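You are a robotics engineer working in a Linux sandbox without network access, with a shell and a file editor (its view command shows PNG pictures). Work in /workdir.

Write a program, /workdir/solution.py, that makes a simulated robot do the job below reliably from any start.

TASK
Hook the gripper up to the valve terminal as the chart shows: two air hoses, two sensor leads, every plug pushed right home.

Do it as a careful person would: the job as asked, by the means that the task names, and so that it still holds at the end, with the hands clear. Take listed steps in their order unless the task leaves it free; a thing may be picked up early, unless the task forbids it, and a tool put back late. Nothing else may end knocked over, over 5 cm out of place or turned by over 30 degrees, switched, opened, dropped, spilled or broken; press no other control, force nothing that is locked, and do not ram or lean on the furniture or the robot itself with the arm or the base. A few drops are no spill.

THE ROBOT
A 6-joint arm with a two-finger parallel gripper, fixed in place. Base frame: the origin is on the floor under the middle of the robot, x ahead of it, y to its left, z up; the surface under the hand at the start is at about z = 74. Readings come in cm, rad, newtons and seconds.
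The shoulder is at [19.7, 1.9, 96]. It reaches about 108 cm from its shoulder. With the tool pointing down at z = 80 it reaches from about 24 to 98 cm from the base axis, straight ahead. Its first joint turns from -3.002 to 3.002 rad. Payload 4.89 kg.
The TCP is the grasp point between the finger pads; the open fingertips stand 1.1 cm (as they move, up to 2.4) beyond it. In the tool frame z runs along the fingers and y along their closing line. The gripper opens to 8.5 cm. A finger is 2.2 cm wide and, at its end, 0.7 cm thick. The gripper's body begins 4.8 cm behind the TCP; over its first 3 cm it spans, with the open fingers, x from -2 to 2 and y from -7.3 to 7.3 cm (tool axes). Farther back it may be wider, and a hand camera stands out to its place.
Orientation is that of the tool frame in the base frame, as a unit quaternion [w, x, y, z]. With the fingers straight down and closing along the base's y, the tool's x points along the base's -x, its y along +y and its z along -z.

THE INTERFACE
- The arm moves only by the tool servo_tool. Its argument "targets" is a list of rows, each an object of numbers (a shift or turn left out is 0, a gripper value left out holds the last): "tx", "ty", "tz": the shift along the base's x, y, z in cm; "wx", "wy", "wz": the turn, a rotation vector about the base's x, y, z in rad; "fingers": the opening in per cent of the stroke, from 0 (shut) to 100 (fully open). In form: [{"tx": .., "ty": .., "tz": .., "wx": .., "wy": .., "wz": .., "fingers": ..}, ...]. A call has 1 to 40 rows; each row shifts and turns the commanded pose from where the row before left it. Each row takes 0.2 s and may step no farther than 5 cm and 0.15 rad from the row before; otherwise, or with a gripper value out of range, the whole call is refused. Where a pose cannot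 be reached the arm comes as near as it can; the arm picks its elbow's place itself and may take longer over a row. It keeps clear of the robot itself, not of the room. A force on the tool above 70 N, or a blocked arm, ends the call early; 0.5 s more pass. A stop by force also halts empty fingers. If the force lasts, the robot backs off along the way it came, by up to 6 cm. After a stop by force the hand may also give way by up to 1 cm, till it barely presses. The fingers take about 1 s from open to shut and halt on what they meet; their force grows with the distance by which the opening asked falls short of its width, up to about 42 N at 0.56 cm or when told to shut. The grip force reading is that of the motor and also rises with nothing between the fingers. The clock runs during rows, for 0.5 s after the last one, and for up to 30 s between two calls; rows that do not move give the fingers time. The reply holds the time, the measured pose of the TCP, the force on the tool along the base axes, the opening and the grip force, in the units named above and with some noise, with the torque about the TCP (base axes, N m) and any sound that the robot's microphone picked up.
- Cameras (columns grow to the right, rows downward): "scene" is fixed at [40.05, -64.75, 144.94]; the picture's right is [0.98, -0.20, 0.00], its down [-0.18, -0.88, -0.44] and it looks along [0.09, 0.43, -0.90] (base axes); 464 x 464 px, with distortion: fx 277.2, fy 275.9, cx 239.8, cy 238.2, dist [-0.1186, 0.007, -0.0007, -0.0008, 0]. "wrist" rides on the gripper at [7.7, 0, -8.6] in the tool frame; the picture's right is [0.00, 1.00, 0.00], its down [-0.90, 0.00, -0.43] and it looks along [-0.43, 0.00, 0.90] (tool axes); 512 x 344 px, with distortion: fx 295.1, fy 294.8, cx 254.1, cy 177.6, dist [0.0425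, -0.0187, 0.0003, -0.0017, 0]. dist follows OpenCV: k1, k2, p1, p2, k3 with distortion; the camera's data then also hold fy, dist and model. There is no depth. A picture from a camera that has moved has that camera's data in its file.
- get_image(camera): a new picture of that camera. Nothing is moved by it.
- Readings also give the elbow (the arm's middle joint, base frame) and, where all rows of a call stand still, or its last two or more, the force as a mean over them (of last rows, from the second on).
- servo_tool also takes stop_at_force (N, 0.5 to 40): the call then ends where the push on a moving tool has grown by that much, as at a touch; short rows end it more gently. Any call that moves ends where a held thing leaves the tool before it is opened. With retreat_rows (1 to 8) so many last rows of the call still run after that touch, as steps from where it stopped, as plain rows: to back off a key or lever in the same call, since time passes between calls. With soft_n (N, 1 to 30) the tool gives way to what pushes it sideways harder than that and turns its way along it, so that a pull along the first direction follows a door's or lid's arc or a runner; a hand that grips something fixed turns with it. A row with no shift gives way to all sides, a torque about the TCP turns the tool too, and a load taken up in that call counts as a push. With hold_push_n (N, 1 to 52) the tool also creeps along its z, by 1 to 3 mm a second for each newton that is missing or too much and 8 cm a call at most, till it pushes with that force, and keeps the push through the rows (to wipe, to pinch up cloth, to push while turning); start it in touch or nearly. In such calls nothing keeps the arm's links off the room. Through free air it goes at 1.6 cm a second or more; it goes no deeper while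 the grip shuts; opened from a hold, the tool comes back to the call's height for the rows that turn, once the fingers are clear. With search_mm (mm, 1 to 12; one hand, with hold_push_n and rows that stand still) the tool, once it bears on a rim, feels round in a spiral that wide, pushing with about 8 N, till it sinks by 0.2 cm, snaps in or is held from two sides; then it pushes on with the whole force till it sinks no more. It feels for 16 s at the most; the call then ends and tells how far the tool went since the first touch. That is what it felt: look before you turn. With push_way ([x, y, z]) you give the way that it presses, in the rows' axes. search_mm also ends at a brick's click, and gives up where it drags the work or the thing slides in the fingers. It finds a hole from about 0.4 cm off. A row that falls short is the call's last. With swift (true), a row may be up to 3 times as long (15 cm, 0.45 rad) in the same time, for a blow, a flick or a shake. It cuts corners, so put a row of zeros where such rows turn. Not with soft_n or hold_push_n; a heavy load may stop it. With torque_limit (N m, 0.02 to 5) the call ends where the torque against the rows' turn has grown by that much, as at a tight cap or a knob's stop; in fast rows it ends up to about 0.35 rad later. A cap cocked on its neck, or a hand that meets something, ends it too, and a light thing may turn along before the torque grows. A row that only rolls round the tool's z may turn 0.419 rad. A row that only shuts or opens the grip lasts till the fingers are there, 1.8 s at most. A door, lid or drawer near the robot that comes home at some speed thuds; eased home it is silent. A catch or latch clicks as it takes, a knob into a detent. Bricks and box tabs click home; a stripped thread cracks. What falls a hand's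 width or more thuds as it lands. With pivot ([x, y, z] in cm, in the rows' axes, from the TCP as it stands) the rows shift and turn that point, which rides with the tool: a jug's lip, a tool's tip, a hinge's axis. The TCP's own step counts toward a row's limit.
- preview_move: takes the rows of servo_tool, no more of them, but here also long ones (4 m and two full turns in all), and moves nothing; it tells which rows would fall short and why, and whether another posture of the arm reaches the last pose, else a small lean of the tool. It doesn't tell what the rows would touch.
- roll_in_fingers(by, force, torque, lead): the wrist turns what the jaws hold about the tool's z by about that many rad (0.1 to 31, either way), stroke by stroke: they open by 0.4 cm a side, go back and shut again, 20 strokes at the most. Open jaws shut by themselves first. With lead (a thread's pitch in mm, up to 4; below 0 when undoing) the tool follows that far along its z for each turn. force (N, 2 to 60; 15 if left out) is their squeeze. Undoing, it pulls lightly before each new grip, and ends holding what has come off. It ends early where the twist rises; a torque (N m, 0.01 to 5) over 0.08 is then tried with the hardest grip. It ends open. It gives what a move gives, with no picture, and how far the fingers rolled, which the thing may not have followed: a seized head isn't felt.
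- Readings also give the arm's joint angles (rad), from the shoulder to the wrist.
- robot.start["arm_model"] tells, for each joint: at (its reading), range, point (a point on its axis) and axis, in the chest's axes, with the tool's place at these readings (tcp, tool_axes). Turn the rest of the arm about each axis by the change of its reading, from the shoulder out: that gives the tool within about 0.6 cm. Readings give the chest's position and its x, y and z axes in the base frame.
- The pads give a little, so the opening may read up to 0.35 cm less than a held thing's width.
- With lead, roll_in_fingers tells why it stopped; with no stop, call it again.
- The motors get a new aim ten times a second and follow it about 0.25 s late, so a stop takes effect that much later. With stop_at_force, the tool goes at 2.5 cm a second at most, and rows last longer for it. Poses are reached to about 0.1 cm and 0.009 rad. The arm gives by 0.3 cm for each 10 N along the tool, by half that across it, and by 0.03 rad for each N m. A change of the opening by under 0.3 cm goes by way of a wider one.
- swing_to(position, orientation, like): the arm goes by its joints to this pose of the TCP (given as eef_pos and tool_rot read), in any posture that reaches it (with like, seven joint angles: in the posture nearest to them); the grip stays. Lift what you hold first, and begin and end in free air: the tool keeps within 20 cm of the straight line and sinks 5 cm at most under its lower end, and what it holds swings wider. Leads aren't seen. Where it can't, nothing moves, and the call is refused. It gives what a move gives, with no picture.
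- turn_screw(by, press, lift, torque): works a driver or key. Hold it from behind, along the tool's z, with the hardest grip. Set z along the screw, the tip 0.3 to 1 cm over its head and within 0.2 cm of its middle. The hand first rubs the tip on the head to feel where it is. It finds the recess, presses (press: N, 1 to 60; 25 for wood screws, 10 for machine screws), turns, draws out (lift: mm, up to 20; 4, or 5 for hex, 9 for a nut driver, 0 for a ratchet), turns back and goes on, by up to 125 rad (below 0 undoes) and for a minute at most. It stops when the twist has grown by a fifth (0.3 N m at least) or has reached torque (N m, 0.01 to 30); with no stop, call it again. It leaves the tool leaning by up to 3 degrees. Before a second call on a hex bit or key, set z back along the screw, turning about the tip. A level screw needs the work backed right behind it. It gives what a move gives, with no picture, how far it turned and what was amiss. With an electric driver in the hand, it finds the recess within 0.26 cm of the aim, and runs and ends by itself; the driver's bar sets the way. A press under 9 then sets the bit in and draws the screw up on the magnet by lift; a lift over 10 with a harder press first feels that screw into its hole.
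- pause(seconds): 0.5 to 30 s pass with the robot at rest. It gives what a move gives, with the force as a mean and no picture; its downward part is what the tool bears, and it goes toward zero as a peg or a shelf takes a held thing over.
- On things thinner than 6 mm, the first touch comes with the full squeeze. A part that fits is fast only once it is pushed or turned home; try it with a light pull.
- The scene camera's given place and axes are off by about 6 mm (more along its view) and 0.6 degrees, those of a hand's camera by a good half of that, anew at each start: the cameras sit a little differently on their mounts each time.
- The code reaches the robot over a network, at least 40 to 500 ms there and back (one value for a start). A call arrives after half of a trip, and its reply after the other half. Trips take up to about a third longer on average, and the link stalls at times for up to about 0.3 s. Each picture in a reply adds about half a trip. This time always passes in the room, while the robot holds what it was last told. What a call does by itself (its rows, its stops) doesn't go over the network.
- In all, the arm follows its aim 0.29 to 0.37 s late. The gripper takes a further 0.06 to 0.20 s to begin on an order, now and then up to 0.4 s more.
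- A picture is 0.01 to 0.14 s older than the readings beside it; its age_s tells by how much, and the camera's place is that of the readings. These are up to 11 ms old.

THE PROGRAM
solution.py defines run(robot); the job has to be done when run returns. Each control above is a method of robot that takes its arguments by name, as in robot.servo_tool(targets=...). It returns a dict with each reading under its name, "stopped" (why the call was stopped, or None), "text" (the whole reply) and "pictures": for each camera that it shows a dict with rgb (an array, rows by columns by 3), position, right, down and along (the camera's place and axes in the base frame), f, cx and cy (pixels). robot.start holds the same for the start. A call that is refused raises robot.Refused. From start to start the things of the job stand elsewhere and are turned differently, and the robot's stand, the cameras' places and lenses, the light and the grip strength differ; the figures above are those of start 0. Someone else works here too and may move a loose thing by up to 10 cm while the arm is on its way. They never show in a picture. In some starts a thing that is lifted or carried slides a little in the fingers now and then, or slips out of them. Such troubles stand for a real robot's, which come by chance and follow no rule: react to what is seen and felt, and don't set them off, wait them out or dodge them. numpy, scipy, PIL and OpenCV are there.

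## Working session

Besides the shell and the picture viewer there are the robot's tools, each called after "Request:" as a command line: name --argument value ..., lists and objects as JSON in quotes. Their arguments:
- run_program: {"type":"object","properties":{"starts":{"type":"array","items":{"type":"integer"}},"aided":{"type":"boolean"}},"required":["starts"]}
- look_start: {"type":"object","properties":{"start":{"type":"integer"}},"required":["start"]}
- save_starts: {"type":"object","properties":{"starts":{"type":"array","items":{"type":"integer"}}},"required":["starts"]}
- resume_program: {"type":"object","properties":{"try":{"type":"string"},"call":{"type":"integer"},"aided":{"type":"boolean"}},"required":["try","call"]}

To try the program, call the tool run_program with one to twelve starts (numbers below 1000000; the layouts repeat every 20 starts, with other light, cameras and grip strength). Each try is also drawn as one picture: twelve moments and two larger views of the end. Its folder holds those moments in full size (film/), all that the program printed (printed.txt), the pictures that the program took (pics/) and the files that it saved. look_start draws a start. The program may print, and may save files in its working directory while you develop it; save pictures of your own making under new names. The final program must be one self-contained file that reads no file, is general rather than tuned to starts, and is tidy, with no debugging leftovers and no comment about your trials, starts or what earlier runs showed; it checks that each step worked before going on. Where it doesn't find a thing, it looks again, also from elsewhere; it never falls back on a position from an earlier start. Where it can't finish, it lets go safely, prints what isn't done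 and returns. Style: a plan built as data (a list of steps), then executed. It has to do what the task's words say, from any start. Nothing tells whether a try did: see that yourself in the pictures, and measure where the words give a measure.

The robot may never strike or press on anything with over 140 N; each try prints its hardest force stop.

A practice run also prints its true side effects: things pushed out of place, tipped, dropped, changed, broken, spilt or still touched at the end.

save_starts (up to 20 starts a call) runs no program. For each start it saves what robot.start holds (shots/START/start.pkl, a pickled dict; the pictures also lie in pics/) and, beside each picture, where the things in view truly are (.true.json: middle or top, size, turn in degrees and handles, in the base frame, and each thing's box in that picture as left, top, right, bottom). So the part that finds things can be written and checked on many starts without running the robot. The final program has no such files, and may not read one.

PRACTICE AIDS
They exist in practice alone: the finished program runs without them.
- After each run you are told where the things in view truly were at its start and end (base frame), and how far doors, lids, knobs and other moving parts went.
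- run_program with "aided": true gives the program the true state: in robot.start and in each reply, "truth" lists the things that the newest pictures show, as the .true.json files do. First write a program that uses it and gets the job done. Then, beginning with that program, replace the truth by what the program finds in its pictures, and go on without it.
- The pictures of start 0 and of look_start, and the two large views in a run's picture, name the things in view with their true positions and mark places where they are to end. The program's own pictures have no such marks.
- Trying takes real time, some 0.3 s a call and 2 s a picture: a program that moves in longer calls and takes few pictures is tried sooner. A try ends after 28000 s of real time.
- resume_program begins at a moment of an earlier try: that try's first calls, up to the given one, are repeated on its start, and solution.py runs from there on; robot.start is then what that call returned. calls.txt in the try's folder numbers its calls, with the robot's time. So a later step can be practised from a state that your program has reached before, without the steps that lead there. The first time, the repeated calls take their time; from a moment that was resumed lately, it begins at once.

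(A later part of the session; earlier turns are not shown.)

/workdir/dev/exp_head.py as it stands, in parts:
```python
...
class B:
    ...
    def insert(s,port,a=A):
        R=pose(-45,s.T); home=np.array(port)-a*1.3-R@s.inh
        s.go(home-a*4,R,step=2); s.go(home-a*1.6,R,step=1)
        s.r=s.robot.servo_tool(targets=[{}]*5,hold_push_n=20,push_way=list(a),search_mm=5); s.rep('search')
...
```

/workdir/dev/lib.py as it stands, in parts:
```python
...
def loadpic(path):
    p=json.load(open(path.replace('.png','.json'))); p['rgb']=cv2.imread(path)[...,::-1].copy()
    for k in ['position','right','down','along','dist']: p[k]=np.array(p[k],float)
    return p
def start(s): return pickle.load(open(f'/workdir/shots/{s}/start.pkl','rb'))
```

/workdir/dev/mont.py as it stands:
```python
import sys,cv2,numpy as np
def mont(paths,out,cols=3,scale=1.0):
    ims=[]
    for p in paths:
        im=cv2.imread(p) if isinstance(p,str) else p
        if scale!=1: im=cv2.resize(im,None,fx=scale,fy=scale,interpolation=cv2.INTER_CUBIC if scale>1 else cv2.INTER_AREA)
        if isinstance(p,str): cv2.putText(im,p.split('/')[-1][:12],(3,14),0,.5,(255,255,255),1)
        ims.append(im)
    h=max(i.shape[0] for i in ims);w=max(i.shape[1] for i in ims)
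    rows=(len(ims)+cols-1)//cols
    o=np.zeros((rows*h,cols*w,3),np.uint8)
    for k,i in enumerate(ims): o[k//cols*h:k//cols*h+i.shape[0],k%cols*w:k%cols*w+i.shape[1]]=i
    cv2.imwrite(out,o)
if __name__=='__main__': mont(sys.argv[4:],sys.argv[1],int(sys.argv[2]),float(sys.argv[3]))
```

```bash
cd /workdir; mkdir -p src; cat > src/a_base.py <<'EOF'
import cv2
import numpy as np
from scipy import ndimage
from scipy.optimize import least_squares
from scipy.spatial.transform import Rotation

# Lengths are in cm, angles in degrees unless a name says otherwise.
TABLE = 74.0
UP = np.array([0.0, 0.0, 1.0])

# The port faces, each read from left to right.
BLOCKS = {
    "gripper": (("S1", "sensor"), ("S2", "sensor"), ("OPEN", "air"), ("CLOSE", "air")),
    "terminal": (("A", "air"), ("B", "air"), ("IN 1", "sensor"), ("IN 2", "sensor")),
}
PORT_PITCH = 3.6
PORT_HEIGHT = 4.5

CAMERA_AT = np.array([7.7, 0.0, -8.6])
CAMERA_LEAN = 25.4


class Trouble(Exception):
    """A step did not work out."""


# ---------------------------------------------------------------- geometry

def level(heading):
    """The level unit vector of a heading."""
    return np.array([np.cos(np.radians(heading)), np.sin(np.radians(heading)), 0.0])


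def heading_of(vector):
    return float(np.degrees(np.arctan2(vector[1], vector[0])))


def wrap(angle):
    return (angle + 180.0) % 360.0 - 180.0


def unit(vector):
    return vector / np.linalg.norm(vector)


def tool_axes(heading, lean):
    """Fingers down and leaning toward the heading, the camera behind them."""
    ahead, c, s = level(heading), np.cos(np.radians(lean)), np.sin(np.radians(lean))
    return np.column_stack([-c * ahead - s * UP, level(heading + 90), s * ahead - c * UP])


def aimed_at(point, heading, lean, distance):
    """The tool's position that puts a point in the middle of the wrist picture."""
    sight = tool_axes(heading, lean + CAMERA_LEAN)[:, 2]
    return point - distance * sight - tool_axes(heading, lean) @ CAMERA_AT


def peak(score):
    """Row and column of a map's maximum, to a fraction of a cell."""
    index = np.unravel_index(np.argmax(score), score.shape)
    place = np.array(index, float)
    for axis, line in enumerate((score[:, index[1]], score[index[0]])):
        i = index[axis]
        if 0 < i < len(line) - 1:
            bend = line[i - 1] - 2 * line[i] + line[i + 1]
            place[axis] += 0.5 * (line[i - 1] - line[i + 1]) / min(bend, -1e-9)
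    return place


class View:
    """A picture with its camera; `mount` corrects the camera's given place and axes."""

    def __init__(self, picture, mount=np.zeros(6)):
        self.picture = picture
        self.rgb = picture["rgb"]
        given = np.array([picture["right"], picture["down"], picture["along"]], float)
        self.position = np.asarray(picture["position"], float) + mount[:3] @ given
        self.axes = Rotation.from_rotvec(mount[3:]).as_matrix() @ given
        self.focal = np.array([picture["f"], picture.get("fy", picture["f"])])
        self.middle = np.array([picture["cx"], picture["cy"]])
        self.dist = np.asarray(picture.get("dist", np.zeros(5)), float)

    def project(self, points):
        """Pixels of points; far outside the picture for those that it cannot show."""
        local = (np.asarray(points) - self.position) @ self.axes.T
        depth = np.maximum(local[..., 2], 1e-3)
        x, y = local[..., 0] / depth, local[..., 1] / depth
        r2 = x * x + y * y
        k1, k2, p1, p2, k3 = self.dist
        radial = 1 + r2 * (k1 + r2 * (k2 + r2 * k3))
        bent = np.stack([x * radial + 2 * p1 * x * y + p2 * (r2 + 2 * x * x),
                         y * radial + p1 * (r2 + 2 * y * y) + 2 * p2 * x * y], -1)
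        return np.where((r2 < 2.2)[..., None], bent * self.focal + self.middle, -1e3)

    def rays(self, pixels):
        matrix = np.array([[self.focal[0], 0, self.middle[0]], [0, self.focal[1], self.middle[1]], [0, 0, 1]])
        flat = cv2.undistortPoints(np.asarray(pixels, float).reshape(-1, 1, 2), matrix, self.dist)[:, 0]
        rays = np.column_stack([flat, np.ones(len(flat))]) @ self.axes
        return rays / np.linalg.norm(rays, axis=1, keepdims=True)

    def on_level(self, pixels, height):
        """Where the pixels' rays meet a level plane."""
        rays = self.rays(pixels)
        return self.position + rays * ((height - self.position[2]) / np.minimum(rays[:, 2], -1e-3))[:, None]

    def sample(self, image, points, outside=0.0):
        """An image's values at a two-dimensional array of points."""
        pixels = self.project(points).astype(np.float32)
        return cv2.remap(image, pixels[..., 0], pixels[..., 1], cv2.INTER_LINEAR,
                         borderMode=cv2.BORDER_CONSTANT, borderValue=(outside,) * 4)


# ------------------------------------------------------------------- ports

class Block:
    """A row of four ports; `heading` points into the face."""

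    def __init__(self, name, middle, heading):
        self.name, self.middle, self.heading = name, np.asarray(middle, float), float(heading)
        self.inward, self.left = level(heading), level(heading + 90)
        self.kinds = dict(BLOCKS[name])
        self.ports = {port: self.middle + self.left * PORT_PITCH * (1.5 - i)
                      for i, (port, _) in enumerate(BLOCKS[name])}


def port_pattern(kind, across, up):
    """1 where a port is dark in blue light (its hole and its ring or hexagon), else 0."""
    radius = np.hypot(across, up)
    if kind == "sensor":
        return ((radius < 0.35) | ((radius > 0.78) & (radius < 1.15))).astype(np.float32)
    hexagon = np.maximum(np.abs(across), 0.5 * np.abs(across) + 0.866 * np.abs(up))
    return ((radius < 0.45) | ((hexagon > 0.68) & (hexagon < 1.0))).astype(np.float32)


def find_blocks(view, heading, cell=0.2):
    """Searches one picture for both rows of ports, on faces turned roughly toward the camera."""
    ahead, left = level(heading), level(heading + 90)
    along, across = np.meshgrid(np.arange(12, 80, cell), np.arange(-48, 48, cell), indexing="ij")
    grid = view.position * [1, 1, 0] + along[..., None] * ahead + across[..., None] * left
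    light = np.log(view.rgb.astype(np.float32) + 8)
    darkness, warmth = -light[..., 2], light[..., 0] - light[..., 2]
    spots = [(0.0, 0.0, 4.0)]
    for radius, weight in ((0.58, -0.5), (0.92, 0.5), (1.4, -0.5)):
        spots += [(radius * np.cos(a), radius * np.sin(a), weight) for a in np.arange(8) * np.pi / 4]
    weights = np.array([w for _, _, w in spots])
    weights = unit(weights - weights.mean())
    heights = sorted({round(up, 3) for _, up, _ in spots})
    layers = {h: view.sample(darkness, grid + UP * (TABLE + PORT_HEIGHT + h), np.nan) for h in heights}
    brass = sum(view.sample(warmth, grid + UP * (TABLE + PORT_HEIGHT + h)) for h in (-0.9, 0.9)) / 2

    def shifted(image, turn, by):
        way = level(turn + 90) * by / cell
        matrix = np.float32([[1, 0, way[1]], [0, 1, way[0]]])
        return cv2.warpAffine(image, matrix, image.shape[::-1], flags=cv2.INTER_LINEAR | cv2.WARP_INVERSE_MAP)

    best = {}
    for turn in range(-48, 49, 3):
        samples = np.array([shifted(layers[round(up, 3)], turn, side) for side, up, _ in spots])
        samples -= samples.mean(0)
        match = np.nan_to_num(np.tensordot(weights, samples, 1) / np.sqrt((samples ** 2).sum(0) + 0.05))
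        match = cv2.dilate(match.astype(np.float32), np.ones((2, 2)))
        offsets = PORT_PITCH * (1.5 - np.arange(4))
        row = np.array([shifted(match, turn, by) for by in offsets])
        tint = np.array([shifted(brass, turn, by) for by in offsets])
        score = 0.5 * row.mean(0) + 0.5 * row.min(0)
        for name, ports in BLOCKS.items():
            air = np.array([kind == "air" for _, kind in ports])
            typed = np.where(tint[air].min(0) > tint[~air].max(0) + 0.1, score, 0)
            index = np.unravel_index(np.argmax(typed), typed.shape)
            if typed[index] > best.get(name, (0.4,))[0]:
                best[name] = (typed[index], Block(name, grid[index] + UP * (TABLE + PORT_HEIGHT), heading + turn))
    return {name: block for name, (_, block) in best.items()}, {n: float(s) for n, (s, _) in best.items()}


def sight_port(view, block, port, reach, cell=0.04):
    """The pixel of a port's middle if it shows plainly within `reach` of its supposed place."""
    def square(half):
        steps = np.arange(-round(half / cell), round(half / cell) + 1) * cell
        return np.meshgrid(steps, steps)

    middle, kind = block.ports[port], block.kinds[port]
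    across, up = square(1.4 + reach)
    patch = view.sample(view.rgb[..., 2].astype(np.float32),
                        middle + across[..., None] * block.left + up[..., None] * UP, np.nan)
    if np.isnan(patch).any():
        return None
    blur = 0.9 * np.linalg.norm(middle - view.position) / view.focal[0] / cell
    pattern = cv2.GaussianBlur(port_pattern(kind, *square(1.4)), (0, 0), blur)
    score = cv2.matchTemplate(-patch, pattern, cv2.TM_CCOEFF_NORMED)
    if score.max() < 0.8:
        return None
    rise, shift = (peak(score) - (len(score) - 1) / 2) * cell
    return view.project(middle + shift * block.left + rise * UP)


def calibrate(pictures, blocks, mount):
    """Fits the blocks' places and the wrist camera's mounting to the ports in several pictures."""
    names = list(blocks)

    def unpack(x):
        return {name: Block(name, [*x[7 + 3 * i:9 + 3 * i], x[6]], x[9 + 3 * i]) for i, name in enumerate(names)}

    def misfit(x, sightings):
        fitted, views = unpack(x), [View(picture, x[:6]) for picture in pictures]
        errors = [views[i].project(fitted[name].ports[port]) - pixel for i, name, port, pixel in sightings]
        priors = [x[:3] / 0.4, x[3:6] / 0.008, [(x[6] - TABLE - PORT_HEIGHT) / 0.05]]
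        return np.concatenate([np.ravel(errors) / 0.25, *priors])

    x = np.concatenate([mount, [TABLE + PORT_HEIGHT], *[[*b.middle[:2], b.heading] for b in blocks.values()]])
    for reach in (1.2, 0.5):
        sightings = []
        for i, picture in enumerate(pictures):
            view = View(picture, x[:6])
            for name, block in unpack(x).items():
                seen = {port: sight_port(view, block, port, reach) for port in block.ports}
                sightings += [(i, name, port, pixel) for port, pixel in seen.items() if pixel is not None]
        if any(sum(s[1] == name for s in sightings) < 3 for name in names):
            raise Trouble("the ports do not show plainly")
        fit = least_squares(misfit, x, args=(sightings,), loss="soft_l1", x_scale="jac")
        x = fit.x
    return unpack(x), x[:6], len(sightings), np.sqrt(np.mean(fit.fun[:-7] ** 2)) * 0.25

EOF
cat > dev/t1.py <<'EOF'
import sys,time; sys.path.insert(0,'/workdir/src'); sys.path.insert(0,'/workdir/dev')
from a_base import *
from lib import loadpic
D='/workdir/runs/003_start0/pics/'
P=[loadpic(D+f'{k:03d}_wrist.png') for k in [2,4,7,9,11,14,16,18]]
for p in P[:2]:
    t=time.time(); b,s=find_blocks(View(p),-41); print(time.time()-t,s,[(k,v.middle,v.heading) for k,v in b.items()])
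t=time.time(); b,m,n,e=calibrate(P,b,np.zeros(6)); print(time.time()-t,m,n,e,[(k,v.middle,v.heading) for k,v in b.items()])
# mean rectified port
acc={'air':[],'sensor':[]}
for p in P[2:]:
    v=View(p,m)
    for bl in b.values():
        for port in bl.ports:
            if sight_port(v,bl,port,.3) is None: continue
            u,w=np.meshgrid(np.arange(-150,151)*.01,np.arange(-150,151)*.01)
            acc[bl.kinds[port]].append(v.sample(v.rgb.astype(np.float32),bl.ports[port]+u[...,None]*bl.left+w[...,None]*UP))
for k,a in acc.items():
    im=np.mean(a,0)[...,2]; print(k,len(a)); print(np.round(im[150,150::5])); print(np.round(im[150::5,150]))
EOF
python3 dev/t1.py
```

```text
1.4043395519256592 {'gripper': 0.6246364116668701, 'terminal': 0.5982810258865356} [('gripper', array([ 56.41573288, -34.4464014 ,  78.5       ]), -44.0), ('terminal', array([ 41.97553527, -48.92399419,  78.5       ]), -44.0)]
1.232496976852417 {'terminal': 0.6143537163734436, 'gripper': 0.45772498846054077} [('terminal', array([ 41.83495443, -48.59611225,  78.5       ]), -44.0), ('gripper', array([ 56.27515204, -34.11851946,  78.5       ]), -41.0)]
0.2979397773742676 [ 0.00471495  0.1751773  -0.02515848  0.00406931  0.00410614  0.00046542] 26 0.07838188099272096 [('terminal', array([ 41.96675859, -49.33924843,  78.50300422]), -44.84765907935629), ('gripper', array([ 56.50994313, -34.74574077,  78.50300422]), -44.83938444990878)]
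air 7
[11. 12. 12. 11. 11. 11. 11. 11. 19. 40. 60. 64. 60. 45. 26. 19. 16. 16.
 19. 28. 45. 60. 64. 61. 60. 60. 60. 60. 60. 60. 60.]
[11. 11. 11. 11. 11. 11. 10. 11. 20. 47. 63. 67. 67. 65. 56. 38. 23. 19.
 17. 16. 16. 21. 35. 53. 62. 67. 68. 68. 68. 68. 68.]
sensor 6
[10. 10. 10. 10. 10. 10. 18. 40. 56. 65. 67. 68. 68. 69. 64. 48. 26. 19.
 17. 18. 17. 18. 26. 47. 65. 68. 68. 68. 67. 67. 67.]
[10. 10. 10. 10.  9. 10. 18. 41. 61. 67. 68. 69. 69. 70. 67. 49. 26. 18.
 19. 19. 19. 18. 23. 43. 63. 70. 70. 69. 69. 69. 69.]
```

```bash
cd /workdir; cat >> dev/t1.py <<'EOF'
from mont import mont
outs=[]
bl=b['terminal']
for f in ['026','028','030']:
    v=View(loadpic(f'/workdir/runs/005_start0/pics/{f}_wrist.png'),m)
    u,w=np.meshgrid(np.arange(-600,200)*.01,np.arange(-200,200)*.01)
    im=cv2.convertScaleAbs(v.sample(v.rgb,bl.ports['A']+u[...,None]*bl.inward-w[...,None]*bl.left)[...,::-1],alpha=2.5)
    for x in range(0,800,100): cv2.line(im,(x,0),(x,30),(0,255,255)); cv2.line(im,(x,195),(x,205),(0,255,255))
    outs.append(im)
v=View(loadpic(f'/workdir/runs/005_start0/pics/026_wrist.png'),m)
outs.append(cv2.convertScaleAbs(cv2.resize(v.rgb[110:210,155:355,::-1],None,fx=4,fy=4,interpolation=cv2.INTER_CUBIC),alpha=2.5))
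mont(outs,'/workdir/v/a.png',2)
EOF
python3 dev/t1.py >/dev/null
```

```text
(no output)
```

View /workdir/v/a.png

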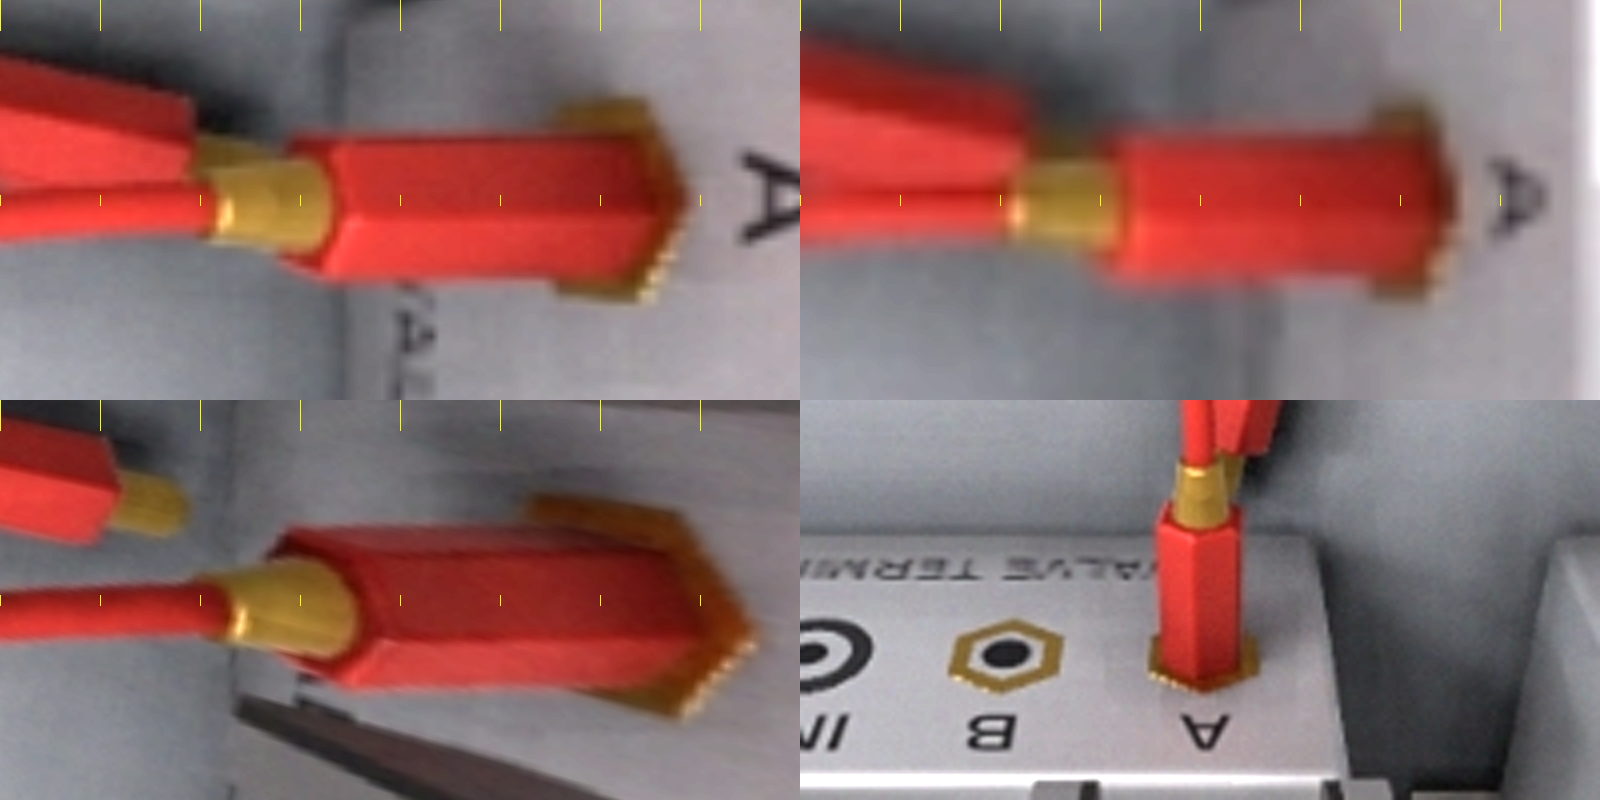

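```bash
cd /workdir; cat > src/c_arm.py <<'EOF'
# --------------------------------------------------------------------- arm

class Arm:
    """Moves the tool by position, heading and lean, and takes pictures."""

    def __init__(self, robot):
        self.robot = robot
        self.mount = np.zeros(6)
        self.take(robot.start)
        self.aim = (self.position, self.axes)

    def take(self, reading):
        w, x, y, z = reading["tool_rot"]
        self.reading = reading
        self.position = np.array(reading["eef_pos"], float)
        self.axes = Rotation.from_quat([x, y, z, w]).as_matrix()
        self.opening = reading["grip_width"]
        return reading

    def servo(self, rows, **options):
        reading = self.take(self.robot.servo_tool(targets=rows, **options))
        if reading["stopped"] or "hold_push_n" in options:
            self.aim = (self.position, self.axes)
        return reading

    def unwound(self, heading, position):
        """The heading's turn that the last joint can take at a position."""
        from_base = position[:2] - [6.0, 0.0]
        neutral = heading_of(from_base) - np.degrees(np.arcsin(min(1.0, 13.8 / np.linalg.norm(from_base))))
        return neutral + wrap(heading - neutral)

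    def attitude(self):
        """Heading and lean of the pose last aimed at."""
        position, axes = self.aim
        heading = self.unwound(heading_of(axes[:, 1]) - 90, position)
        return heading, float(np.degrees(np.arctan2(axes[:, 2] @ level(heading), -axes[2, 2])))

    def move(self, position, heading=None, lean=None, opening=None, step=4.0, force=None):
        """Goes straight to a pose, `step` cm a row; returns why it stopped, or None."""
        here, axes = self.aim
        turn, tilt = self.attitude()
        heading = turn if heading is None else self.unwound(heading, position)
        lean = tilt if lean is None else lean
        count = int(max(np.linalg.norm(position - here) / step, np.hypot(heading - turn, lean - tilt) / 7)) + 1
        rows = []
        for part in np.arange(1, count + 1) / count:
            goal = tool_axes(turn + part * (heading - turn), tilt + part * (lean - tilt))
            values = [*(position - here) / count, *Rotation.from_matrix(goal @ axes.T).as_rotvec()]
            rows.append(dict(zip(("tx", "ty", "tz", "wx", "wy", "wz"), map(float, values))))
            axes = goal
        if opening is not None:
            rows[0]["fingers"] = float(np.clip(opening / STROKE * 100, 0, 100))
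        options = {"stop_at_force": force} if force else {}
        self.aim = (np.array(position, float), axes)
        for first in range(0, count, 38):
            rest = [{}] if first + 38 >= count else []
            stopped = self.servo(rows[first:first + 38] + rest, **options)["stopped"]
            if stopped:
                return stopped
        return None

    def shift(self, by, **options):
        return self.move(self.aim[0] + by, **options)

    def grip(self, opening):
        return self.servo([{"fingers": float(opening / STROKE * 100)}])

    def look(self):
        return View(self.robot.get_image(camera="wrist")["pictures"]["wrist"], self.mount)

EOF
sed -i 's/^CAMERA_AT = /STROKE = 8.5\nCAMERA_AT = /' src/a_base.py
cat > dev/survey_run.py <<'EOF'
import time,pickle
def run(robot):
    arm=Arm(robot)
    tr=[np.array(t['centre']) for t in robot.start['truth'] if 'plug' in t['name'] and t['name'].split()[0] in('red','blue','green','yellow')]
    az=heading_of(np.mean(tr,0))
    arm.move(level(az)*45+UP*108,az,25,8.5)
    v=arm.look(); b,s=find_blocks(v,az); print('az',az,s,[(k,x.middle.round(2),x.heading) for k,x in b.items()])
    pics=[v.picture]
    g,t=b['gripper'],b['terminal']
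    mid=(g.middle+t.middle)/2; h=heading_of(g.middle-t.middle)-90
    for p,hh,lean,d in [(mid,h,25,30),(g.middle,h-30,30,21),(g.middle+UP*0,h+10,5,22),(t.middle,h-10,5,22),(t.middle,h+30,30,21)]:
        print(arm.move(aimed_at(p,hh,lean,d),hh,lean),arm.position); pics.append(arm.look().picture)
    b,m,n,e=calibrate(pics,b,np.zeros(6)); arm.mount=m
    A,L=level(-45),level(45)
    print('CAL',m.round(4),n,round(e,3),[(k,round(x.middle@A,2),round(x.middle@L,2),round(x.middle[2],2),round(x.heading,2)) for k,x in b.items()])
    for side in (-24,0,24):
        p=mid-level(h)*15+level(h+90)*side; p[2]=104
        arm.move(p,h,-12); arm.look()
EOF
cat src/a_base.py src/c_arm.py dev/survey_run.py > solution.py
```

```text
(no output)
```

Request:
run_program --starts '[0,1,2,3,4,5,6,7,8,9]' --aided true

```text
start 0: the program ran to its end; ended at 23 s after 18 calls; force stops 0; side effects: none; picture: runs/007_start0/film.png
truly, at the start (base frame, cm): yellow sensor lead middle [59.4, -18.4, 74.3]; yellow plug middle [72.4, -23.4, 74.6], turned -121.0 degrees; yellow plug middle [69.9, -27.5, 74.6], turned -121.0 degrees; blue air hose middle [38.5, -17.7, 74.3]; blue plug middle [50.2, -20.5, 74.7], turned -115.0 degrees; blue plug middle [48.2, -24.9, 74.7], turned -115.0 degrees; red air hose middle [21.6, -38.1, 74.3]; red plug middle [33.4, -39.5, 74.7], turned -108.0 degrees; red plug middle [31.9, -44.1, 74.7], turned -108.0 degrees; green sensor lead middle [23.6, -52.9, 74.3]; green plug middle [30.0, -65.4, 74.6], turned -163.0 degrees; green plug middle [25.4, -66.8, 74.6], turned -163.0 degrees
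truly, at the end (base frame, cm): yellow sensor lead middle [59.4, -18.4, 74.3]; yellow plug middle [72.4, -23.4, 74.6], turned -121.0 degrees; yellow plug middle [69.9, -27.5, 74.6], turned -121.0 degrees; blue air hose middle [38.5, -17.7, 74.3]; blue plug middle [50.2, -20.5, 74.7], turned -115.0 degrees; blue plug middle [48.2, -24.9, 74.7], turned -115.0 degrees; red air hose middle [21.6, -38.1, 74.3]; red plug middle [33.4, -39.5, 74.7], turned -108.0 degrees; red plug middle [31.9, -44.1, 74.7], turned -108.0 degrees; green sensor lead middle [23.6, -52.9, 74.3]; green plug middle [30.0, -65.4, 74.6], turned -163.0 degrees; green plug middle [25.4, -66.8, 74.6], turned -163.0 degrees
az -40.81343278294827 {'gripper': 0.8144561648368835, 'terminal': 0.842094898223877} [('gripper', array([ 56.19, -34.32,  78.5 ]), -43.81343278294827), ('terminal', array([ 41.93, -48.69,  78.5 ]), -43.81343278294827)]
None [ 40.11 -32.67  93.12]
None [ 54.5  -28.18  86.79]
None [ 53.99 -32.7   89.49]
None [ 40.44 -46.4   89.4 ]
None [ 35.81 -47.09  86.8 ]
CAL [-0.0976  0.1229  0.0531  0.0043  0.004  -0.0004] 40 0.073 [('gripper', np.float64(64.56), np.float64(15.29), np.float64(78.43), -44.99), ('terminal', np.float64(64.57), np.float64(-5.31), np.float64(78.43), -44.95)]

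start 1: the program ran to its end; ended at 23 s after 18 calls; force stops 0; side effects: none; picture: runs/007_start1/film.png
truly, at the start (base frame, cm): yellow sensor lead middle [88.6, -0.6, 74.3]; yellow plug middle [94.9, -13.1, 74.6], turned -163.0 degrees; yellow plug middle [90.3, -14.5, 74.6], turned -163.0 degrees; blue air hose middle [71.6, -5.0, 74.3]; blue plug middle [79.4, -14.2, 74.7], turned -151.0 degrees; blue plug middle [75.2, -16.5, 74.7], turned -151.0 degrees; red air hose middle [39.6, -51.0, 74.3]; red plug middle [49.2, -56.7, 74.7], turned -119.0 degrees; red plug middle [46.9, -60.9, 74.7], turned -119.0 degrees; green sensor lead middle [20.4, -43.0, 74.3]; green plug middle [33.4, -48.3, 74.6], turned -122.0 degrees; green plug middle [30.8, -52.4, 74.6], turned -122.0 degrees; t-nut middle [2.1, -64.3, 75.4], turned -49.0 degrees; knurled screw middle [8.8, -73.2, 76.5], turned -135.0 degrees; knurled screw middle [5.3, -76.7, 76.5], turned -135.0 degrees
truly, at the end (base frame, cm): yellow sensor lead middle [88.6, -0.6, 74.3]; yellow plug middle [94.9, -13.1, 74.6], turned -163.0 degrees; yellow plug middle [90.3, -14.5, 74.6], turned -163.0 degrees; blue air hose middle [71.6, -5.0, 74.3]; blue plug middle [79.4, -14.2, 74.7], turned -151.0 degrees; blue plug middle [75.2, -16.5, 74.7], turned -151.0 degrees; red air hose middle [39.6, -51.0, 74.3]; red plug middle [49.2, -56.7, 74.7], turned -119.0 degrees; red plug middle [46.9, -60.9, 74.7], turned -119.0 degrees; green sensor lead middle [20.4, -43.0, 74.3]; green plug middle [33.4, -48.3, 74.6], turned -122.0 degrees; green plug middle [30.8, -52.4, 74.6], turned -122.0 degrees
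az -28.946515518691566 {'terminal': 0.8740555047988892, 'gripper': 0.8378550410270691} [('terminal', array([ 53.06, -39.02,  78.5 ]), -43.94651551869157), ('gripper', array([ 67.63, -24.68,  78.5 ]), -43.94651551869157)]
None [ 51.78 -22.97  93.05]
None [ 66.   -18.52  86.73]
None [ 65.37 -23.15  89.57]
None [ 51.48 -36.66  89.7 ]
None [ 46.91 -37.31  86.87]
CAL [ 0.0537 -0.1805 -0.6599 -0.0052 -0.0031  0.0055] 41 0.116 [('terminal', np.float64(64.45), np.float64(9.68), np.float64(78.5), -44.94), ('gripper', np.float64(64.45), np.float64(30.27), np.float64(78.5), -44.98)]

start 2: the program ran to its end; ended at 22 s after 18 calls; force stops 0; side effects: none; picture: runs/007_start2/film.png
truly, at the start (base frame, cm): yellow sensor lead middle [69.2, -1.6, 74.3]; yellow plug middle [79.8, -6.9, 74.6], turned -97.0 degrees; yellow plug middle [79.2, -11.6, 74.6], turned -97.0 degrees; blue air hose middle [53.1, -1.6, 74.2]; blue plug middle [63.9, -6.9, 74.7], turned -127.0 degrees; blue plug middle [61.0, -10.7, 74.7], turned -127.0 degrees; red air hose middle [31.2, -31.7, 74.5]; red plug middle [43.0, -34.2, 74.7], turned -112.0 degrees; red plug middle [40.9, -38.6, 74.7], turned -114.0 degrees; green sensor lead middle [30.8, -41.2, 74.3]; green plug middle [41.8, -49.9, 74.6], turned -138.0 degrees; green plug middle [38.1, -53.1, 74.6], turned -138.0 degrees
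truly, at the end (base frame, cm): yellow sensor lead middle [69.2, -1.6, 74.3]; yellow plug middle [79.8, -6.9, 74.6], turned -97.0 degrees; yellow plug middle [79.2, -11.6, 74.6], turned -97.0 degrees; blue air hose middle [53.1, -1.6, 74.2]; blue plug middle [63.9, -6.9, 74.7], turned -127.0 degrees; blue plug middle [61.0, -10.7, 74.7], turned -127.0 degrees; red air hose middle [31.2, -31.7, 74.5]; red plug middle [43.0, -34.2, 74.7], turned -112.0 degrees; red plug middle [40.9, -38.6, 74.7], turned -114.0 degrees; green sensor lead middle [30.8, -41.2, 74.3]; green plug middle [41.8, -49.9, 74.6], turned -138.0 degrees; green plug middle [38.1, -53.1, 74.6], turned -138.0 degrees
az -25.328569157546724 {'gripper': 0.829732358455658, 'terminal': 0.8308748006820679} [('gripper', array([ 66.47, -23.95,  78.5 ]), -46.328569157546724), ('terminal', array([ 52.02, -38.58,  78.5 ]), -43.328569157546724)]
None [ 50.36 -22.61  93.11]
None [ 64.83 -17.82  86.98]
None [ 64.23 -22.49  89.54]
None [ 50.55 -36.3   89.55]
None [ 45.98 -37.    86.93]
CAL [ 0.117   0.1686  0.1436  0.0054  0.0006 -0.0042] 40 0.087 [('gripper', np.float64(64.51), np.float64(30.28), np.float64(78.51), -44.98), ('terminal', np.float64(64.52), np.float64(9.68), np.float64(78.51), -44.97)]

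start 3: the program ran to its end; ended at 26 s after 18 calls; force stops 0; side effects: none; picture: runs/007_start3/film.png
truly, at the start (base frame, cm): yellow sensor lead middle [68.2, -1.9, 74.3]; yellow plug middle [77.7, -12.1, 74.6], turned -147.0 degrees; yellow plug middle [73.7, -14.8, 74.7], turned -147.0 degrees; blue air hose middle [69.0, -10.7, 74.4]; blue plug middle [73.6, -21.8, 74.7], turned -167.0 degrees; blue plug middle [68.9, -22.8, 74.7], turned -171.0 degrees; red air hose middle [25.2, -39.0, 74.4]; red plug middle [32.9, -48.1, 74.7], turned -151.0 degrees; red plug middle [28.7, -50.4, 74.7], turned -152.0 degrees; green sensor lead middle [25.7, -48.6, 74.3]; green plug middle [37.4, -56.3, 74.6], turned -133.0 degrees; green plug middle [34.1, -59.8, 74.6], turned -133.0 degrees
truly, at the end (base frame, cm): yellow sensor lead middle [68.2, -1.9, 74.3]; yellow plug middle [77.7, -12.1, 74.6], turned -147.0 degrees; yellow plug middle [73.7, -14.8, 74.7], turned -147.0 degrees; blue air hose middle [69.0, -10.7, 74.4]; blue plug middle [73.6, -21.8, 74.7], turned -167.0 degrees; blue plug middle [68.9, -22.8, 74.7], turned -171.0 degrees; red air hose middle [25.2, -39.0, 74.4]; red plug middle [32.9, -48.1, 74.7], turned -151.0 degrees; red plug middle [28.7, -50.4, 74.7], turned -152.0 degrees; green sensor lead middle [25.7, -48.6, 74.3]; green plug middle [37.4, -56.3, 74.6], turned -133.0 degrees; green plug middle [34.1, -59.8, 74.6], turned -133.0 degrees
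az -33.823011304182515 {'gripper': 0.8431335091590881, 'terminal': 0.8255005478858948} [('gripper', array([ 60.32, -30.71,  78.5 ]), -45.823011304182515), ('terminal', array([ 45.58, -45.16,  78.5 ]), -45.823011304182515)]
None [ 44.23 -29.08  93.2 ]
None [ 58.62 -24.65  86.91]
None [ 58.1  -29.19  89.62]
None [ 44.09 -43.05  89.68]
None [ 39.47 -43.63  86.75]
CAL [-0.2778 -0.1154  0.173   0.0052  0.0024  0.0032] 40 0.144 [('gripper', np.float64(64.44), np.float64(20.33), np.float64(78.56), -44.98), ('terminal', np.float64(64.46), np.float64(-0.27), np.float64(78.56), -44.95)]

start 4: the program ran to its end; ended at 22 s after 18 calls; force stops 0; side effects: none; picture: runs/007_start4/film.png
truly, at the start (base frame, cm): yellow sensor lead middle [79.5, -16.2, 74.3]; yellow plug middle [86.9, -28.5, 74.6], turned -118.0 degrees; blue air hose middle [58.3, -8.2, 74.3]; blue plug middle [70.2, -7.7, 74.7], turned -99.0 degrees; blue plug middle [69.5, -12.4, 74.7], turned -99.0 degrees; red air hose middle [27.8, -39.2, 74.3]; red plug middle [39.7, -40.4, 74.7], turned -107.0 degrees; red plug middle [38.3, -45.0, 74.7], turned -107.0 degrees; green sensor lead middle [28.9, -54.8, 74.3]; green plug middle [42.4, -58.6, 74.6], turned -116.0 degrees; green plug middle [40.3, -63.0, 74.6], turned -116.0 degrees; hook-up chart middle [76.4, -54.1, 92.8], turned -130.0 degrees
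truly, at the end (base frame, cm): yellow sensor lead middle [79.5, -16.2, 74.3]; yellow plug middle [89.1, -24.2, 74.6], turned -118.0 degrees; yellow plug middle [86.9, -28.5, 74.6], turned -118.0 degrees; blue air hose middle [58.3, -8.2, 74.3]; blue plug middle [70.2, -7.7, 74.7], turned -99.0 degrees; blue plug middle [69.5, -12.4, 74.7], turned -99.0 degrees; red air hose middle [27.8, -39.2, 74.3]; red plug middle [39.7, -40.4, 74.7], turned -107.0 degrees; red plug middle [38.3, -45.0, 74.7], turned -107.0 degrees; green sensor lead middle [28.9, -54.8, 74.3]
az -33.422956269923 {'gripper': 0.6084023118019104, 'terminal': 0.6870284080505371} [('gripper', array([ 66.53, -24.  ,  78.5 ]), -45.422956269923), ('terminal', array([ 52.29, -38.33,  78.5 ]), -45.422956269923)]
None [ 50.39 -22.36  93.03]
None [ 64.9  -17.95  86.85]
None [ 64.43 -22.44  89.64]
None [ 50.56 -36.14  89.52]
None [ 46.23 -36.69  86.89]
CAL [-0.0342  0.148  -0.3253  0.0053  0.0005  0.0035] 40 0.102 [('gripper', np.float64(64.43), np.float64(30.37), np.float64(78.46), -45.0), ('terminal', np.float64(64.44), np.float64(9.77), np.float64(78.46), -44.93)]

start 5: the program ran to its end; ended at 23 s after 18 calls; force stops 0; side effects: none; picture: runs/007_start5/film.png
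truly, at the start (base frame, cm): yellow sensor lead middle [91.9, -9.0, 74.3]; yellow plug middle [98.5, -21.3, 74.6], turned -162.0 degrees; yellow plug middle [93.9, -22.8, 74.6], turned -162.0 degrees; blue air hose middle [71.8, -12.0, 74.3]; blue plug middle [82.6, -17.2, 74.7], turned -127.0 degrees; blue plug middle [79.7, -21.0, 74.7], turned -127.0 degrees; red air hose middle [38.5, -33.8, 74.3]; red plug middle [48.0, -40.9, 74.7], turned -138.0 degrees; red plug middle [44.5, -44.1, 74.7], turned -138.0 degrees; green sensor lead middle [36.9, -58.0, 74.3]; green plug middle [48.8, -65.4, 74.6], turned -132.0 degrees; green plug middle [45.5, -69.0, 74.6], turned -132.0 degrees
truly, at the end (base frame, cm): yellow sensor lead middle [91.9, -9.0, 74.3]; yellow plug middle [98.5, -21.3, 74.6], turned -162.0 degrees; yellow plug middle [93.9, -22.8, 74.6], turned -162.0 degrees; blue air hose middle [71.8, -12.0, 74.3]; blue plug middle [82.6, -17.2, 74.7], turned -127.0 degrees; blue plug middle [79.7, -21.0, 74.7], turned -127.0 degrees; red air hose middle [38.5, -33.8, 74.3]; green sensor lead middle [36.9, -58.0, 74.3]
az -29.12463024412273 {'gripper': 0.8260825872421265, 'terminal': 0.8625022768974304} [('gripper', array([ 74.21, -31.24,  78.5 ]), -44.12463024412273), ('terminal', array([ 59.88, -45.46,  78.5 ]), -44.12463024412273)]
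None [ 58.31 -29.42  93.23]
None [ 72.64 -24.97  86.97]
None [ 71.98 -29.6   89.55]
None [ 58.18 -43.3   89.69]
None [ 53.69 -43.73  86.86]
CAL [-0.1771  0.1093 -0.6197 -0.0037  0.0012 -0.0047] 41 0.127 [('gripper', np.float64(74.44), np.float64(30.19), np.float64(78.49), -45.09), ('terminal', np.float64(74.42), np.float64(9.61), np.float64(78.49), -45.06)]

start 6: the program ran to its end; ended at 27 s after 18 calls; force stops 0; side effects: none; picture: runs/007_start6/film.png
truly, at the start (base frame, cm): yellow sensor lead middle [76.3, -21.9, 74.3]; yellow plug middle [88.4, -28.9, 74.6], turned -130.0 degrees; blue air hose middle [61.8, -25.6, 74.3]; blue plug middle [73.7, -27.2, 74.7], turned -109.0 degrees; blue plug middle [72.1, -31.8, 74.7], turned -109.0 degrees; red air hose middle [43.4, -59.9, 74.6]; red plug middle [53.9, -65.5, 74.7], turned -131.0 degrees; red plug middle [50.7, -69.6, 74.7], turned -132.0 degrees; green sensor lead middle [44.3, -66.7, 74.3]; green plug middle [48.8, -80.0, 74.6], turned -171.0 degrees; green plug middle [44.1, -80.7, 74.6], turned -171.0 degrees
truly, at the end (base frame, cm): yellow sensor lead middle [76.3, -21.9, 74.3]; yellow plug middle [88.4, -28.9, 74.6], turned -130.0 degrees; yellow plug middle [85.4, -32.6, 74.6], turned -130.0 degrees; blue air hose middle [61.8, -25.6, 74.3]; blue plug middle [73.7, -27.2, 74.7], turned -109.0 degrees; blue plug middle [72.1, -31.8, 74.7], turned -109.0 degrees; red air hose middle [43.4, -59.9, 74.6]; red plug middle [53.9, -65.5, 74.7], turned -131.0 degrees; red plug middle [50.7, -69.6, 74.7], turned -132.0 degrees; green sensor lead middle [44.3, -66.7, 74.3]; green plug middle [48.8, -80.0, 74.6], turned -171.0 degrees; green plug middle [44.1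, -80.7, 74.6], turned -171.0 degrees
az -41.63106787992189 {'gripper': 0.5849539041519165, 'terminal': 0.60828697681427} [('gripper', array([ 73.86, -38.95,  78.5 ]), -44.63106787992189), ('terminal', array([ 59.41, -53.4 ,  78.5 ]), -44.63106787992189)]
None [ 57.82 -37.26  93.04]
None [ 72.26 -32.82  86.9 ]
None [ 71.7  -37.4   89.66]
None [ 57.85 -51.14  89.6 ]
None [ 53.3  -51.73  86.95]
CAL [ 0.3556 -0.3099 -0.2443  0.0038 -0.0052  0.0023] 40 0.097 [('gripper', np.float64(79.51), np.float64(25.29), np.float64(78.5), -44.99), ('terminal', np.float64(79.51), np.float64(4.68), np.float64(78.5), -44.99)]

start 7: the program ran to its end; ended at 32 s after 18 calls; force stops 0; side effects: none; picture: runs/007_start7/film.png
truly, at the start (base frame, cm): yellow sensor lead middle [80.8, -5.3, 74.3]; yellow plug middle [91.1, -14.8, 74.6], turned -142.0 degrees; yellow plug middle [87.3, -17.7, 74.6], turned -142.0 degrees; blue air hose middle [58.5, -15.1, 74.3]; blue plug middle [67.3, -23.2, 74.7], turned -144.0 degrees; blue plug middle [63.5, -26.0, 74.7], turned -144.0 degrees; red air hose middle [32.4, -41.1, 74.3]; red plug middle [40.4, -50.0, 74.7], turned -150.0 degrees; red plug middle [36.3, -52.4, 74.7], turned -150.0 degrees; green sensor lead middle [23.2, -60.6, 74.3]; green plug middle [37.1, -62.5, 74.6], turned -108.0 degrees; green plug middle [35.6, -67.1, 74.6], turned -108.0 degrees
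truly, at the end (base frame, cm): yellow sensor lead middle [80.8, -5.3, 74.3]; yellow plug middle [91.1, -14.8, 74.6], turned -142.0 degrees; yellow plug middle [87.3, -17.7, 74.6], turned -142.0 degrees; blue air hose middle [58.5, -15.1, 74.3]; blue plug middle [67.3, -23.2, 74.7], turned -144.0 degrees; blue plug middle [63.5, -26.0, 74.7], turned -144.0 degrees; red air hose middle [32.4, -41.1, 74.3]; red plug middle [40.4, -50.0, 74.7], turned -150.0 degrees; red plug middle [36.3, -52.4, 74.7], turned -150.0 degrees; green sensor lead middle [23.2, -60.6, 74.3]; green plug middle [37.1, -62.5, 74.6], turned -108.0 degrees; green plug middle [35.6, -67.1, 74.6], turned -108.0 degrees
az -34.37362591300363 {'gripper': 0.7210512161254883, 'terminal': 0.7611413598060608} [('gripper', array([ 66.77, -31.51,  78.5 ]), -46.37362591300363), ('terminal', array([ 52.34, -45.88,  78.5 ]), -46.37362591300363)]
None [ 50.84 -29.79  92.97]
None [ 65.11 -25.44  86.8 ]
None [ 64.54 -29.92  89.59]
None [ 50.65 -43.63  89.47]
None [ 46.19 -44.15  86.87]
CAL [ 0.0552  0.0294 -0.1678  0.0002 -0.0052  0.0032] 40 0.088 [('gripper', np.float64(69.4), np.float64(25.31), np.float64(78.45), -45.02), ('terminal', np.float64(69.4), np.float64(4.71), np.float64(78.45), -44.99)]

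start 8: the program ran to its end; ended at 23 s after 18 calls; force stops 0; side effects: none; picture: runs/007_start8/film.png
truly, at the start (base frame, cm): yellow sensor lead middle [82.7, -12.1, 74.3]; yellow plug middle [91.3, -23.1, 74.6], turned -152.0 degrees; yellow plug middle [87.1, -25.4, 74.6], turned -152.0 degrees; blue air hose middle [72.6, -28.4, 74.3]; blue plug middle [84.4, -30.9, 74.7], turned -113.0 degrees; blue plug middle [82.5, -35.3, 74.7], turned -113.0 degrees; red air hose middle [33.0, -44.5, 74.3]; red plug middle [44.2, -48.7, 74.7], turned -122.0 degrees; red plug middle [41.6, -52.8, 74.7], turned -122.0 degrees; green sensor lead middle [45.6, -65.1, 74.3]; green plug middle [50.4, -78.2, 74.6], turned -170.0 degrees; green plug middle [45.7, -79.1, 74.6], turned -170.0 degrees
truly, at the end (base frame, cm): yellow sensor lead middle [82.7, -12.1, 74.3]; yellow plug middle [91.3, -23.1, 74.6], turned -152.0 degrees; yellow plug middle [87.1, -25.4, 74.6], turned -152.0 degrees; blue air hose middle [72.6, -28.4, 74.3]; blue plug middle [84.4, -30.9, 74.7], turned -113.0 degrees; blue plug middle [82.5, -35.3, 74.7], turned -113.0 degrees; red air hose middle [33.0, -44.5, 74.3]; red plug middle [44.2, -48.7, 74.7], turned -122.0 degrees; red plug middle [41.6, -52.8, 74.7], turned -122.0 degrees; green sensor lead middle [45.6, -65.1, 74.3]; green plug middle [50.4, -78.2, 74.6], turned -170.0 degrees; green plug middle [45.7, -79.1, 74.6], turned -170.0 degrees; hook-up chart middle [85.2, -59.9, 92.8], turned -133.0 degrees
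az -35.31603776337319 {'gripper': 0.7788628935813904, 'terminal': 0.819564938545227} [('gripper', array([ 70.9 , -41.95,  78.5 ]), -44.31603776337319), ('terminal', array([ 56.17, -56.52,  78.5 ]), -44.31603776337319)]
None [ 54.66 -40.27  93.14]
None [ 69.13 -35.65  86.96]
None [ 68.61 -40.27  89.61]
None [ 54.69 -54.31  89.6 ]
None [ 50.   -54.78  86.89]
CAL [-0.1784 -0.0282 -0.123  -0.0017 -0.0028  0.0073] 40 0.102 [('gripper', np.float64(79.42), np.float64(20.23), np.float64(78.59), -44.86), ('terminal', np.float64(79.47), np.float64(-0.37), np.float64(78.59), -44.84)]

start 9: the program ran to its end; ended at 23 s after 18 calls; force stops 0; side effects: none; picture: runs/007_start9/film.png
truly, at the start (base frame, cm): yellow sensor lead middle [67.0, -7.6, 74.3]; yellow plug middle [74.2, -19.6, 74.6], turned -159.0 degrees; yellow plug middle [69.7, -21.3, 74.6], turned -159.0 degrees; blue air hose middle [46.4, -9.9, 74.3]; blue plug middle [57.7, -13.8, 74.7], turned -121.0 degrees; blue plug middle [55.3, -18.0, 74.7], turned -120.0 degrees; red air hose middle [28.1, -32.0, 74.3]; red plug middle [34.5, -42.1, 74.7], turned -159.0 degrees; red plug middle [30.0, -43.8, 74.7], turned -159.0 degrees; green sensor lead middle [21.2, -46.1, 74.3]; green plug middle [32.1, -54.8, 74.6], turned -170.0 degrees; green plug middle [27.3, -55.7, 74.6], turned -170.0 degrees
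truly, at the end (base frame, cm): yellow sensor lead middle [67.0, -7.6, 74.3]; yellow plug middle [74.2, -19.6, 74.6], turned -159.0 degrees; yellow plug middle [69.7, -21.3, 74.6], turned -159.0 degrees; blue air hose middle [46.4, -9.9, 74.3]; blue plug middle [57.7, -13.8, 74.7], turned -121.0 degrees; blue plug middle [55.3, -18.0, 74.7], turned -120.0 degrees; red air hose middle [28.1, -32.0, 74.3]; red plug middle [34.5, -42.1, 74.7], turned -159.0 degrees; red plug middle [30.0, -43.8, 74.7], turned -159.0 degrees; green sensor lead middle [21.2, -46.1, 74.3]; green plug middle [32.1, -54.8, 74.6], turned -170.0 degrees; green plug middle [27.3, -55.7, 74.6], turned -170.0 degrees; hook-up chart middle [72.8, -46.4, 92.8], turned -123.0 degrees
az -35.24770885727694 {'gripper': 0.8273468613624573, 'terminal': 0.8601667881011963} [('gripper', array([ 56.7 , -28.12,  78.5 ]), -44.24770885727694), ('terminal', array([ 42.27, -42.66,  78.5 ]), -44.24770885727694)]
None [ 40.68 -26.54  93.04]
None [ 55.05 -22.02  86.85]
None [ 54.4  -26.56  89.51]
None [ 40.64 -40.29  89.49]
None [ 36.15 -41.    86.88]
CAL [ 0.2286 -0.2382 -0.3497 -0.0011 -0.0005 -0.0049] 40 0.083 [('gripper', np.float64(59.45), np.float64(20.39), np.float64(78.46), -44.97), ('terminal', np.float64(59.46), np.float64(-0.21), np.float64(78.46), -44.94)]
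```

```bash
cd /workdir; cat > dev/t2.py <<'EOF'
import sys,time,glob,re; sys.path.insert(0,'/workdir/src'); sys.path.insert(0,'/workdir/dev')
from a_base import *
from lib import loadpic
from mont import mont
import json
A,L=level(-45),level(45)
outs=[]
for s in range(10):
    D=f'/workdir/runs/007_start{s}/'
    line=[l for l in open(D+'printed.txt') if l.startswith('CAL')][0]
    m=np.array([float(x) for x in line[line.index('[')+1:line.index(']')].split()])
    nums=[float(x) for x in re.findall(r'float64\(([-\d.]+)\)',line)]
    a0=nums[0]; l0=(nums[1]+nums[5])/2
    ps=sorted(glob.glob(D+'pics/*wrist.png'))[-3:]
    U,V=np.meshgrid(np.arange(55,-55,-1/6),np.arange(22,-42,-1/6))
    G=(a0+V)[...,None]*A+(l0+U)[...,None]*L+UP*74.5
    im=np.zeros(U.shape+(3,),np.uint8)
    for p,sel in zip(ps,[U<-12,abs(U)<=12,U>12]):
        v=View(loadpic(p),m); o=v.sample(v.rgb,G)[...,::-1]; im[sel]=o[sel]
    cv2.putText(im,str(s),(5,20),0,.7,(255,255,255),2)
    outs.append(im)
    seen={}
    for c in ['scene','wrist']:
        for t in json.load(open(f'/workdir/shots/{s}/pics/000_{c}.true.json'))['things']:
            if 'plug' in t['name']: seen[(t['name'],tuple(t['centre']))]=t
    print(s,' | '.join(f"{k[0][0]} {np.array(k[1])@A-a0:.0f},{np.array(k[1])@L-l0:.0f},{t['yaw']+135:.0f}" for k,t in seen.items()))
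mont(outs[:9],'/workdir/v/a.png',3)
EOF
python3 dev/t2.py
```

```text
0 y 3,-12,14 | y 4,-17,14 | b -15,-26,20 | b -13,-30,20 | r -13,-51,27 | r -11,-55,27 | g 3,-72,-28 | g 1,-76,-28
1 y 12,14,-28 | y 10,10,-28 | b 2,2,-16 | b 0,-3,-16 | r 10,-49,16 | r 12,-54,16 | g -7,-55,13 | g -6,-59,13
2 y -3,-3,38 | y -0,-7,38 | b -14,-14,8 | b -14,-19,8 | r -10,-48,23 | r -8,-53,21 | g 0,-60,-3 | g -0,-65,-3
3 y -1,-3,-12 | y -2,-8,-12 | b 3,-13,-32 | b 0,-17,-36 | r -7,-60,-16 | r -9,-65,-17 | g 2,-63,2 | g 2,-68,2
4 y 17,-13,17 | b -9,-10,36 | b -7,-14,36 | r -8,-55,28 | r -6,-59,28 | g 7,-66,19 | g 9,-70,19
5 y 10,0,-27 | y 8,-4,-27 | b -4,-8,8 | b -3,-13,8 | r -12,-49,-3 | r -12,-54,-3 | g 6,-66,3 | g 7,-71,3
6 y 3,-10,5 | b -8,-19,26 | b -6,-23,26 | r 5,-60,4 | r 6,-65,3 | g 12,-74,-36 | g 9,-78,-36
7 y 5,2,-7 | y 5,-3,-7 | b -5,-21,-9 | b -6,-25,-9 | r -5,-59,-15 | r -7,-63,-15 | g 1,-70,27 | g 3,-74,27
8 y 1,-1,-17 | y 0,-6,-17 | b 2,-12,22 | b 4,-16,22 | r -14,-53,13 | r -13,-57,13 | g 12,-69,-35 | g 9,-73,-35
9 y 7,-11,-24 | y 5,-15,-24 | b -9,-18,14 | b -8,-23,15 | r -5,-55,-24 | r -7,-59,-24 | g 2,-65,-35 | g -1,-70,-35
```

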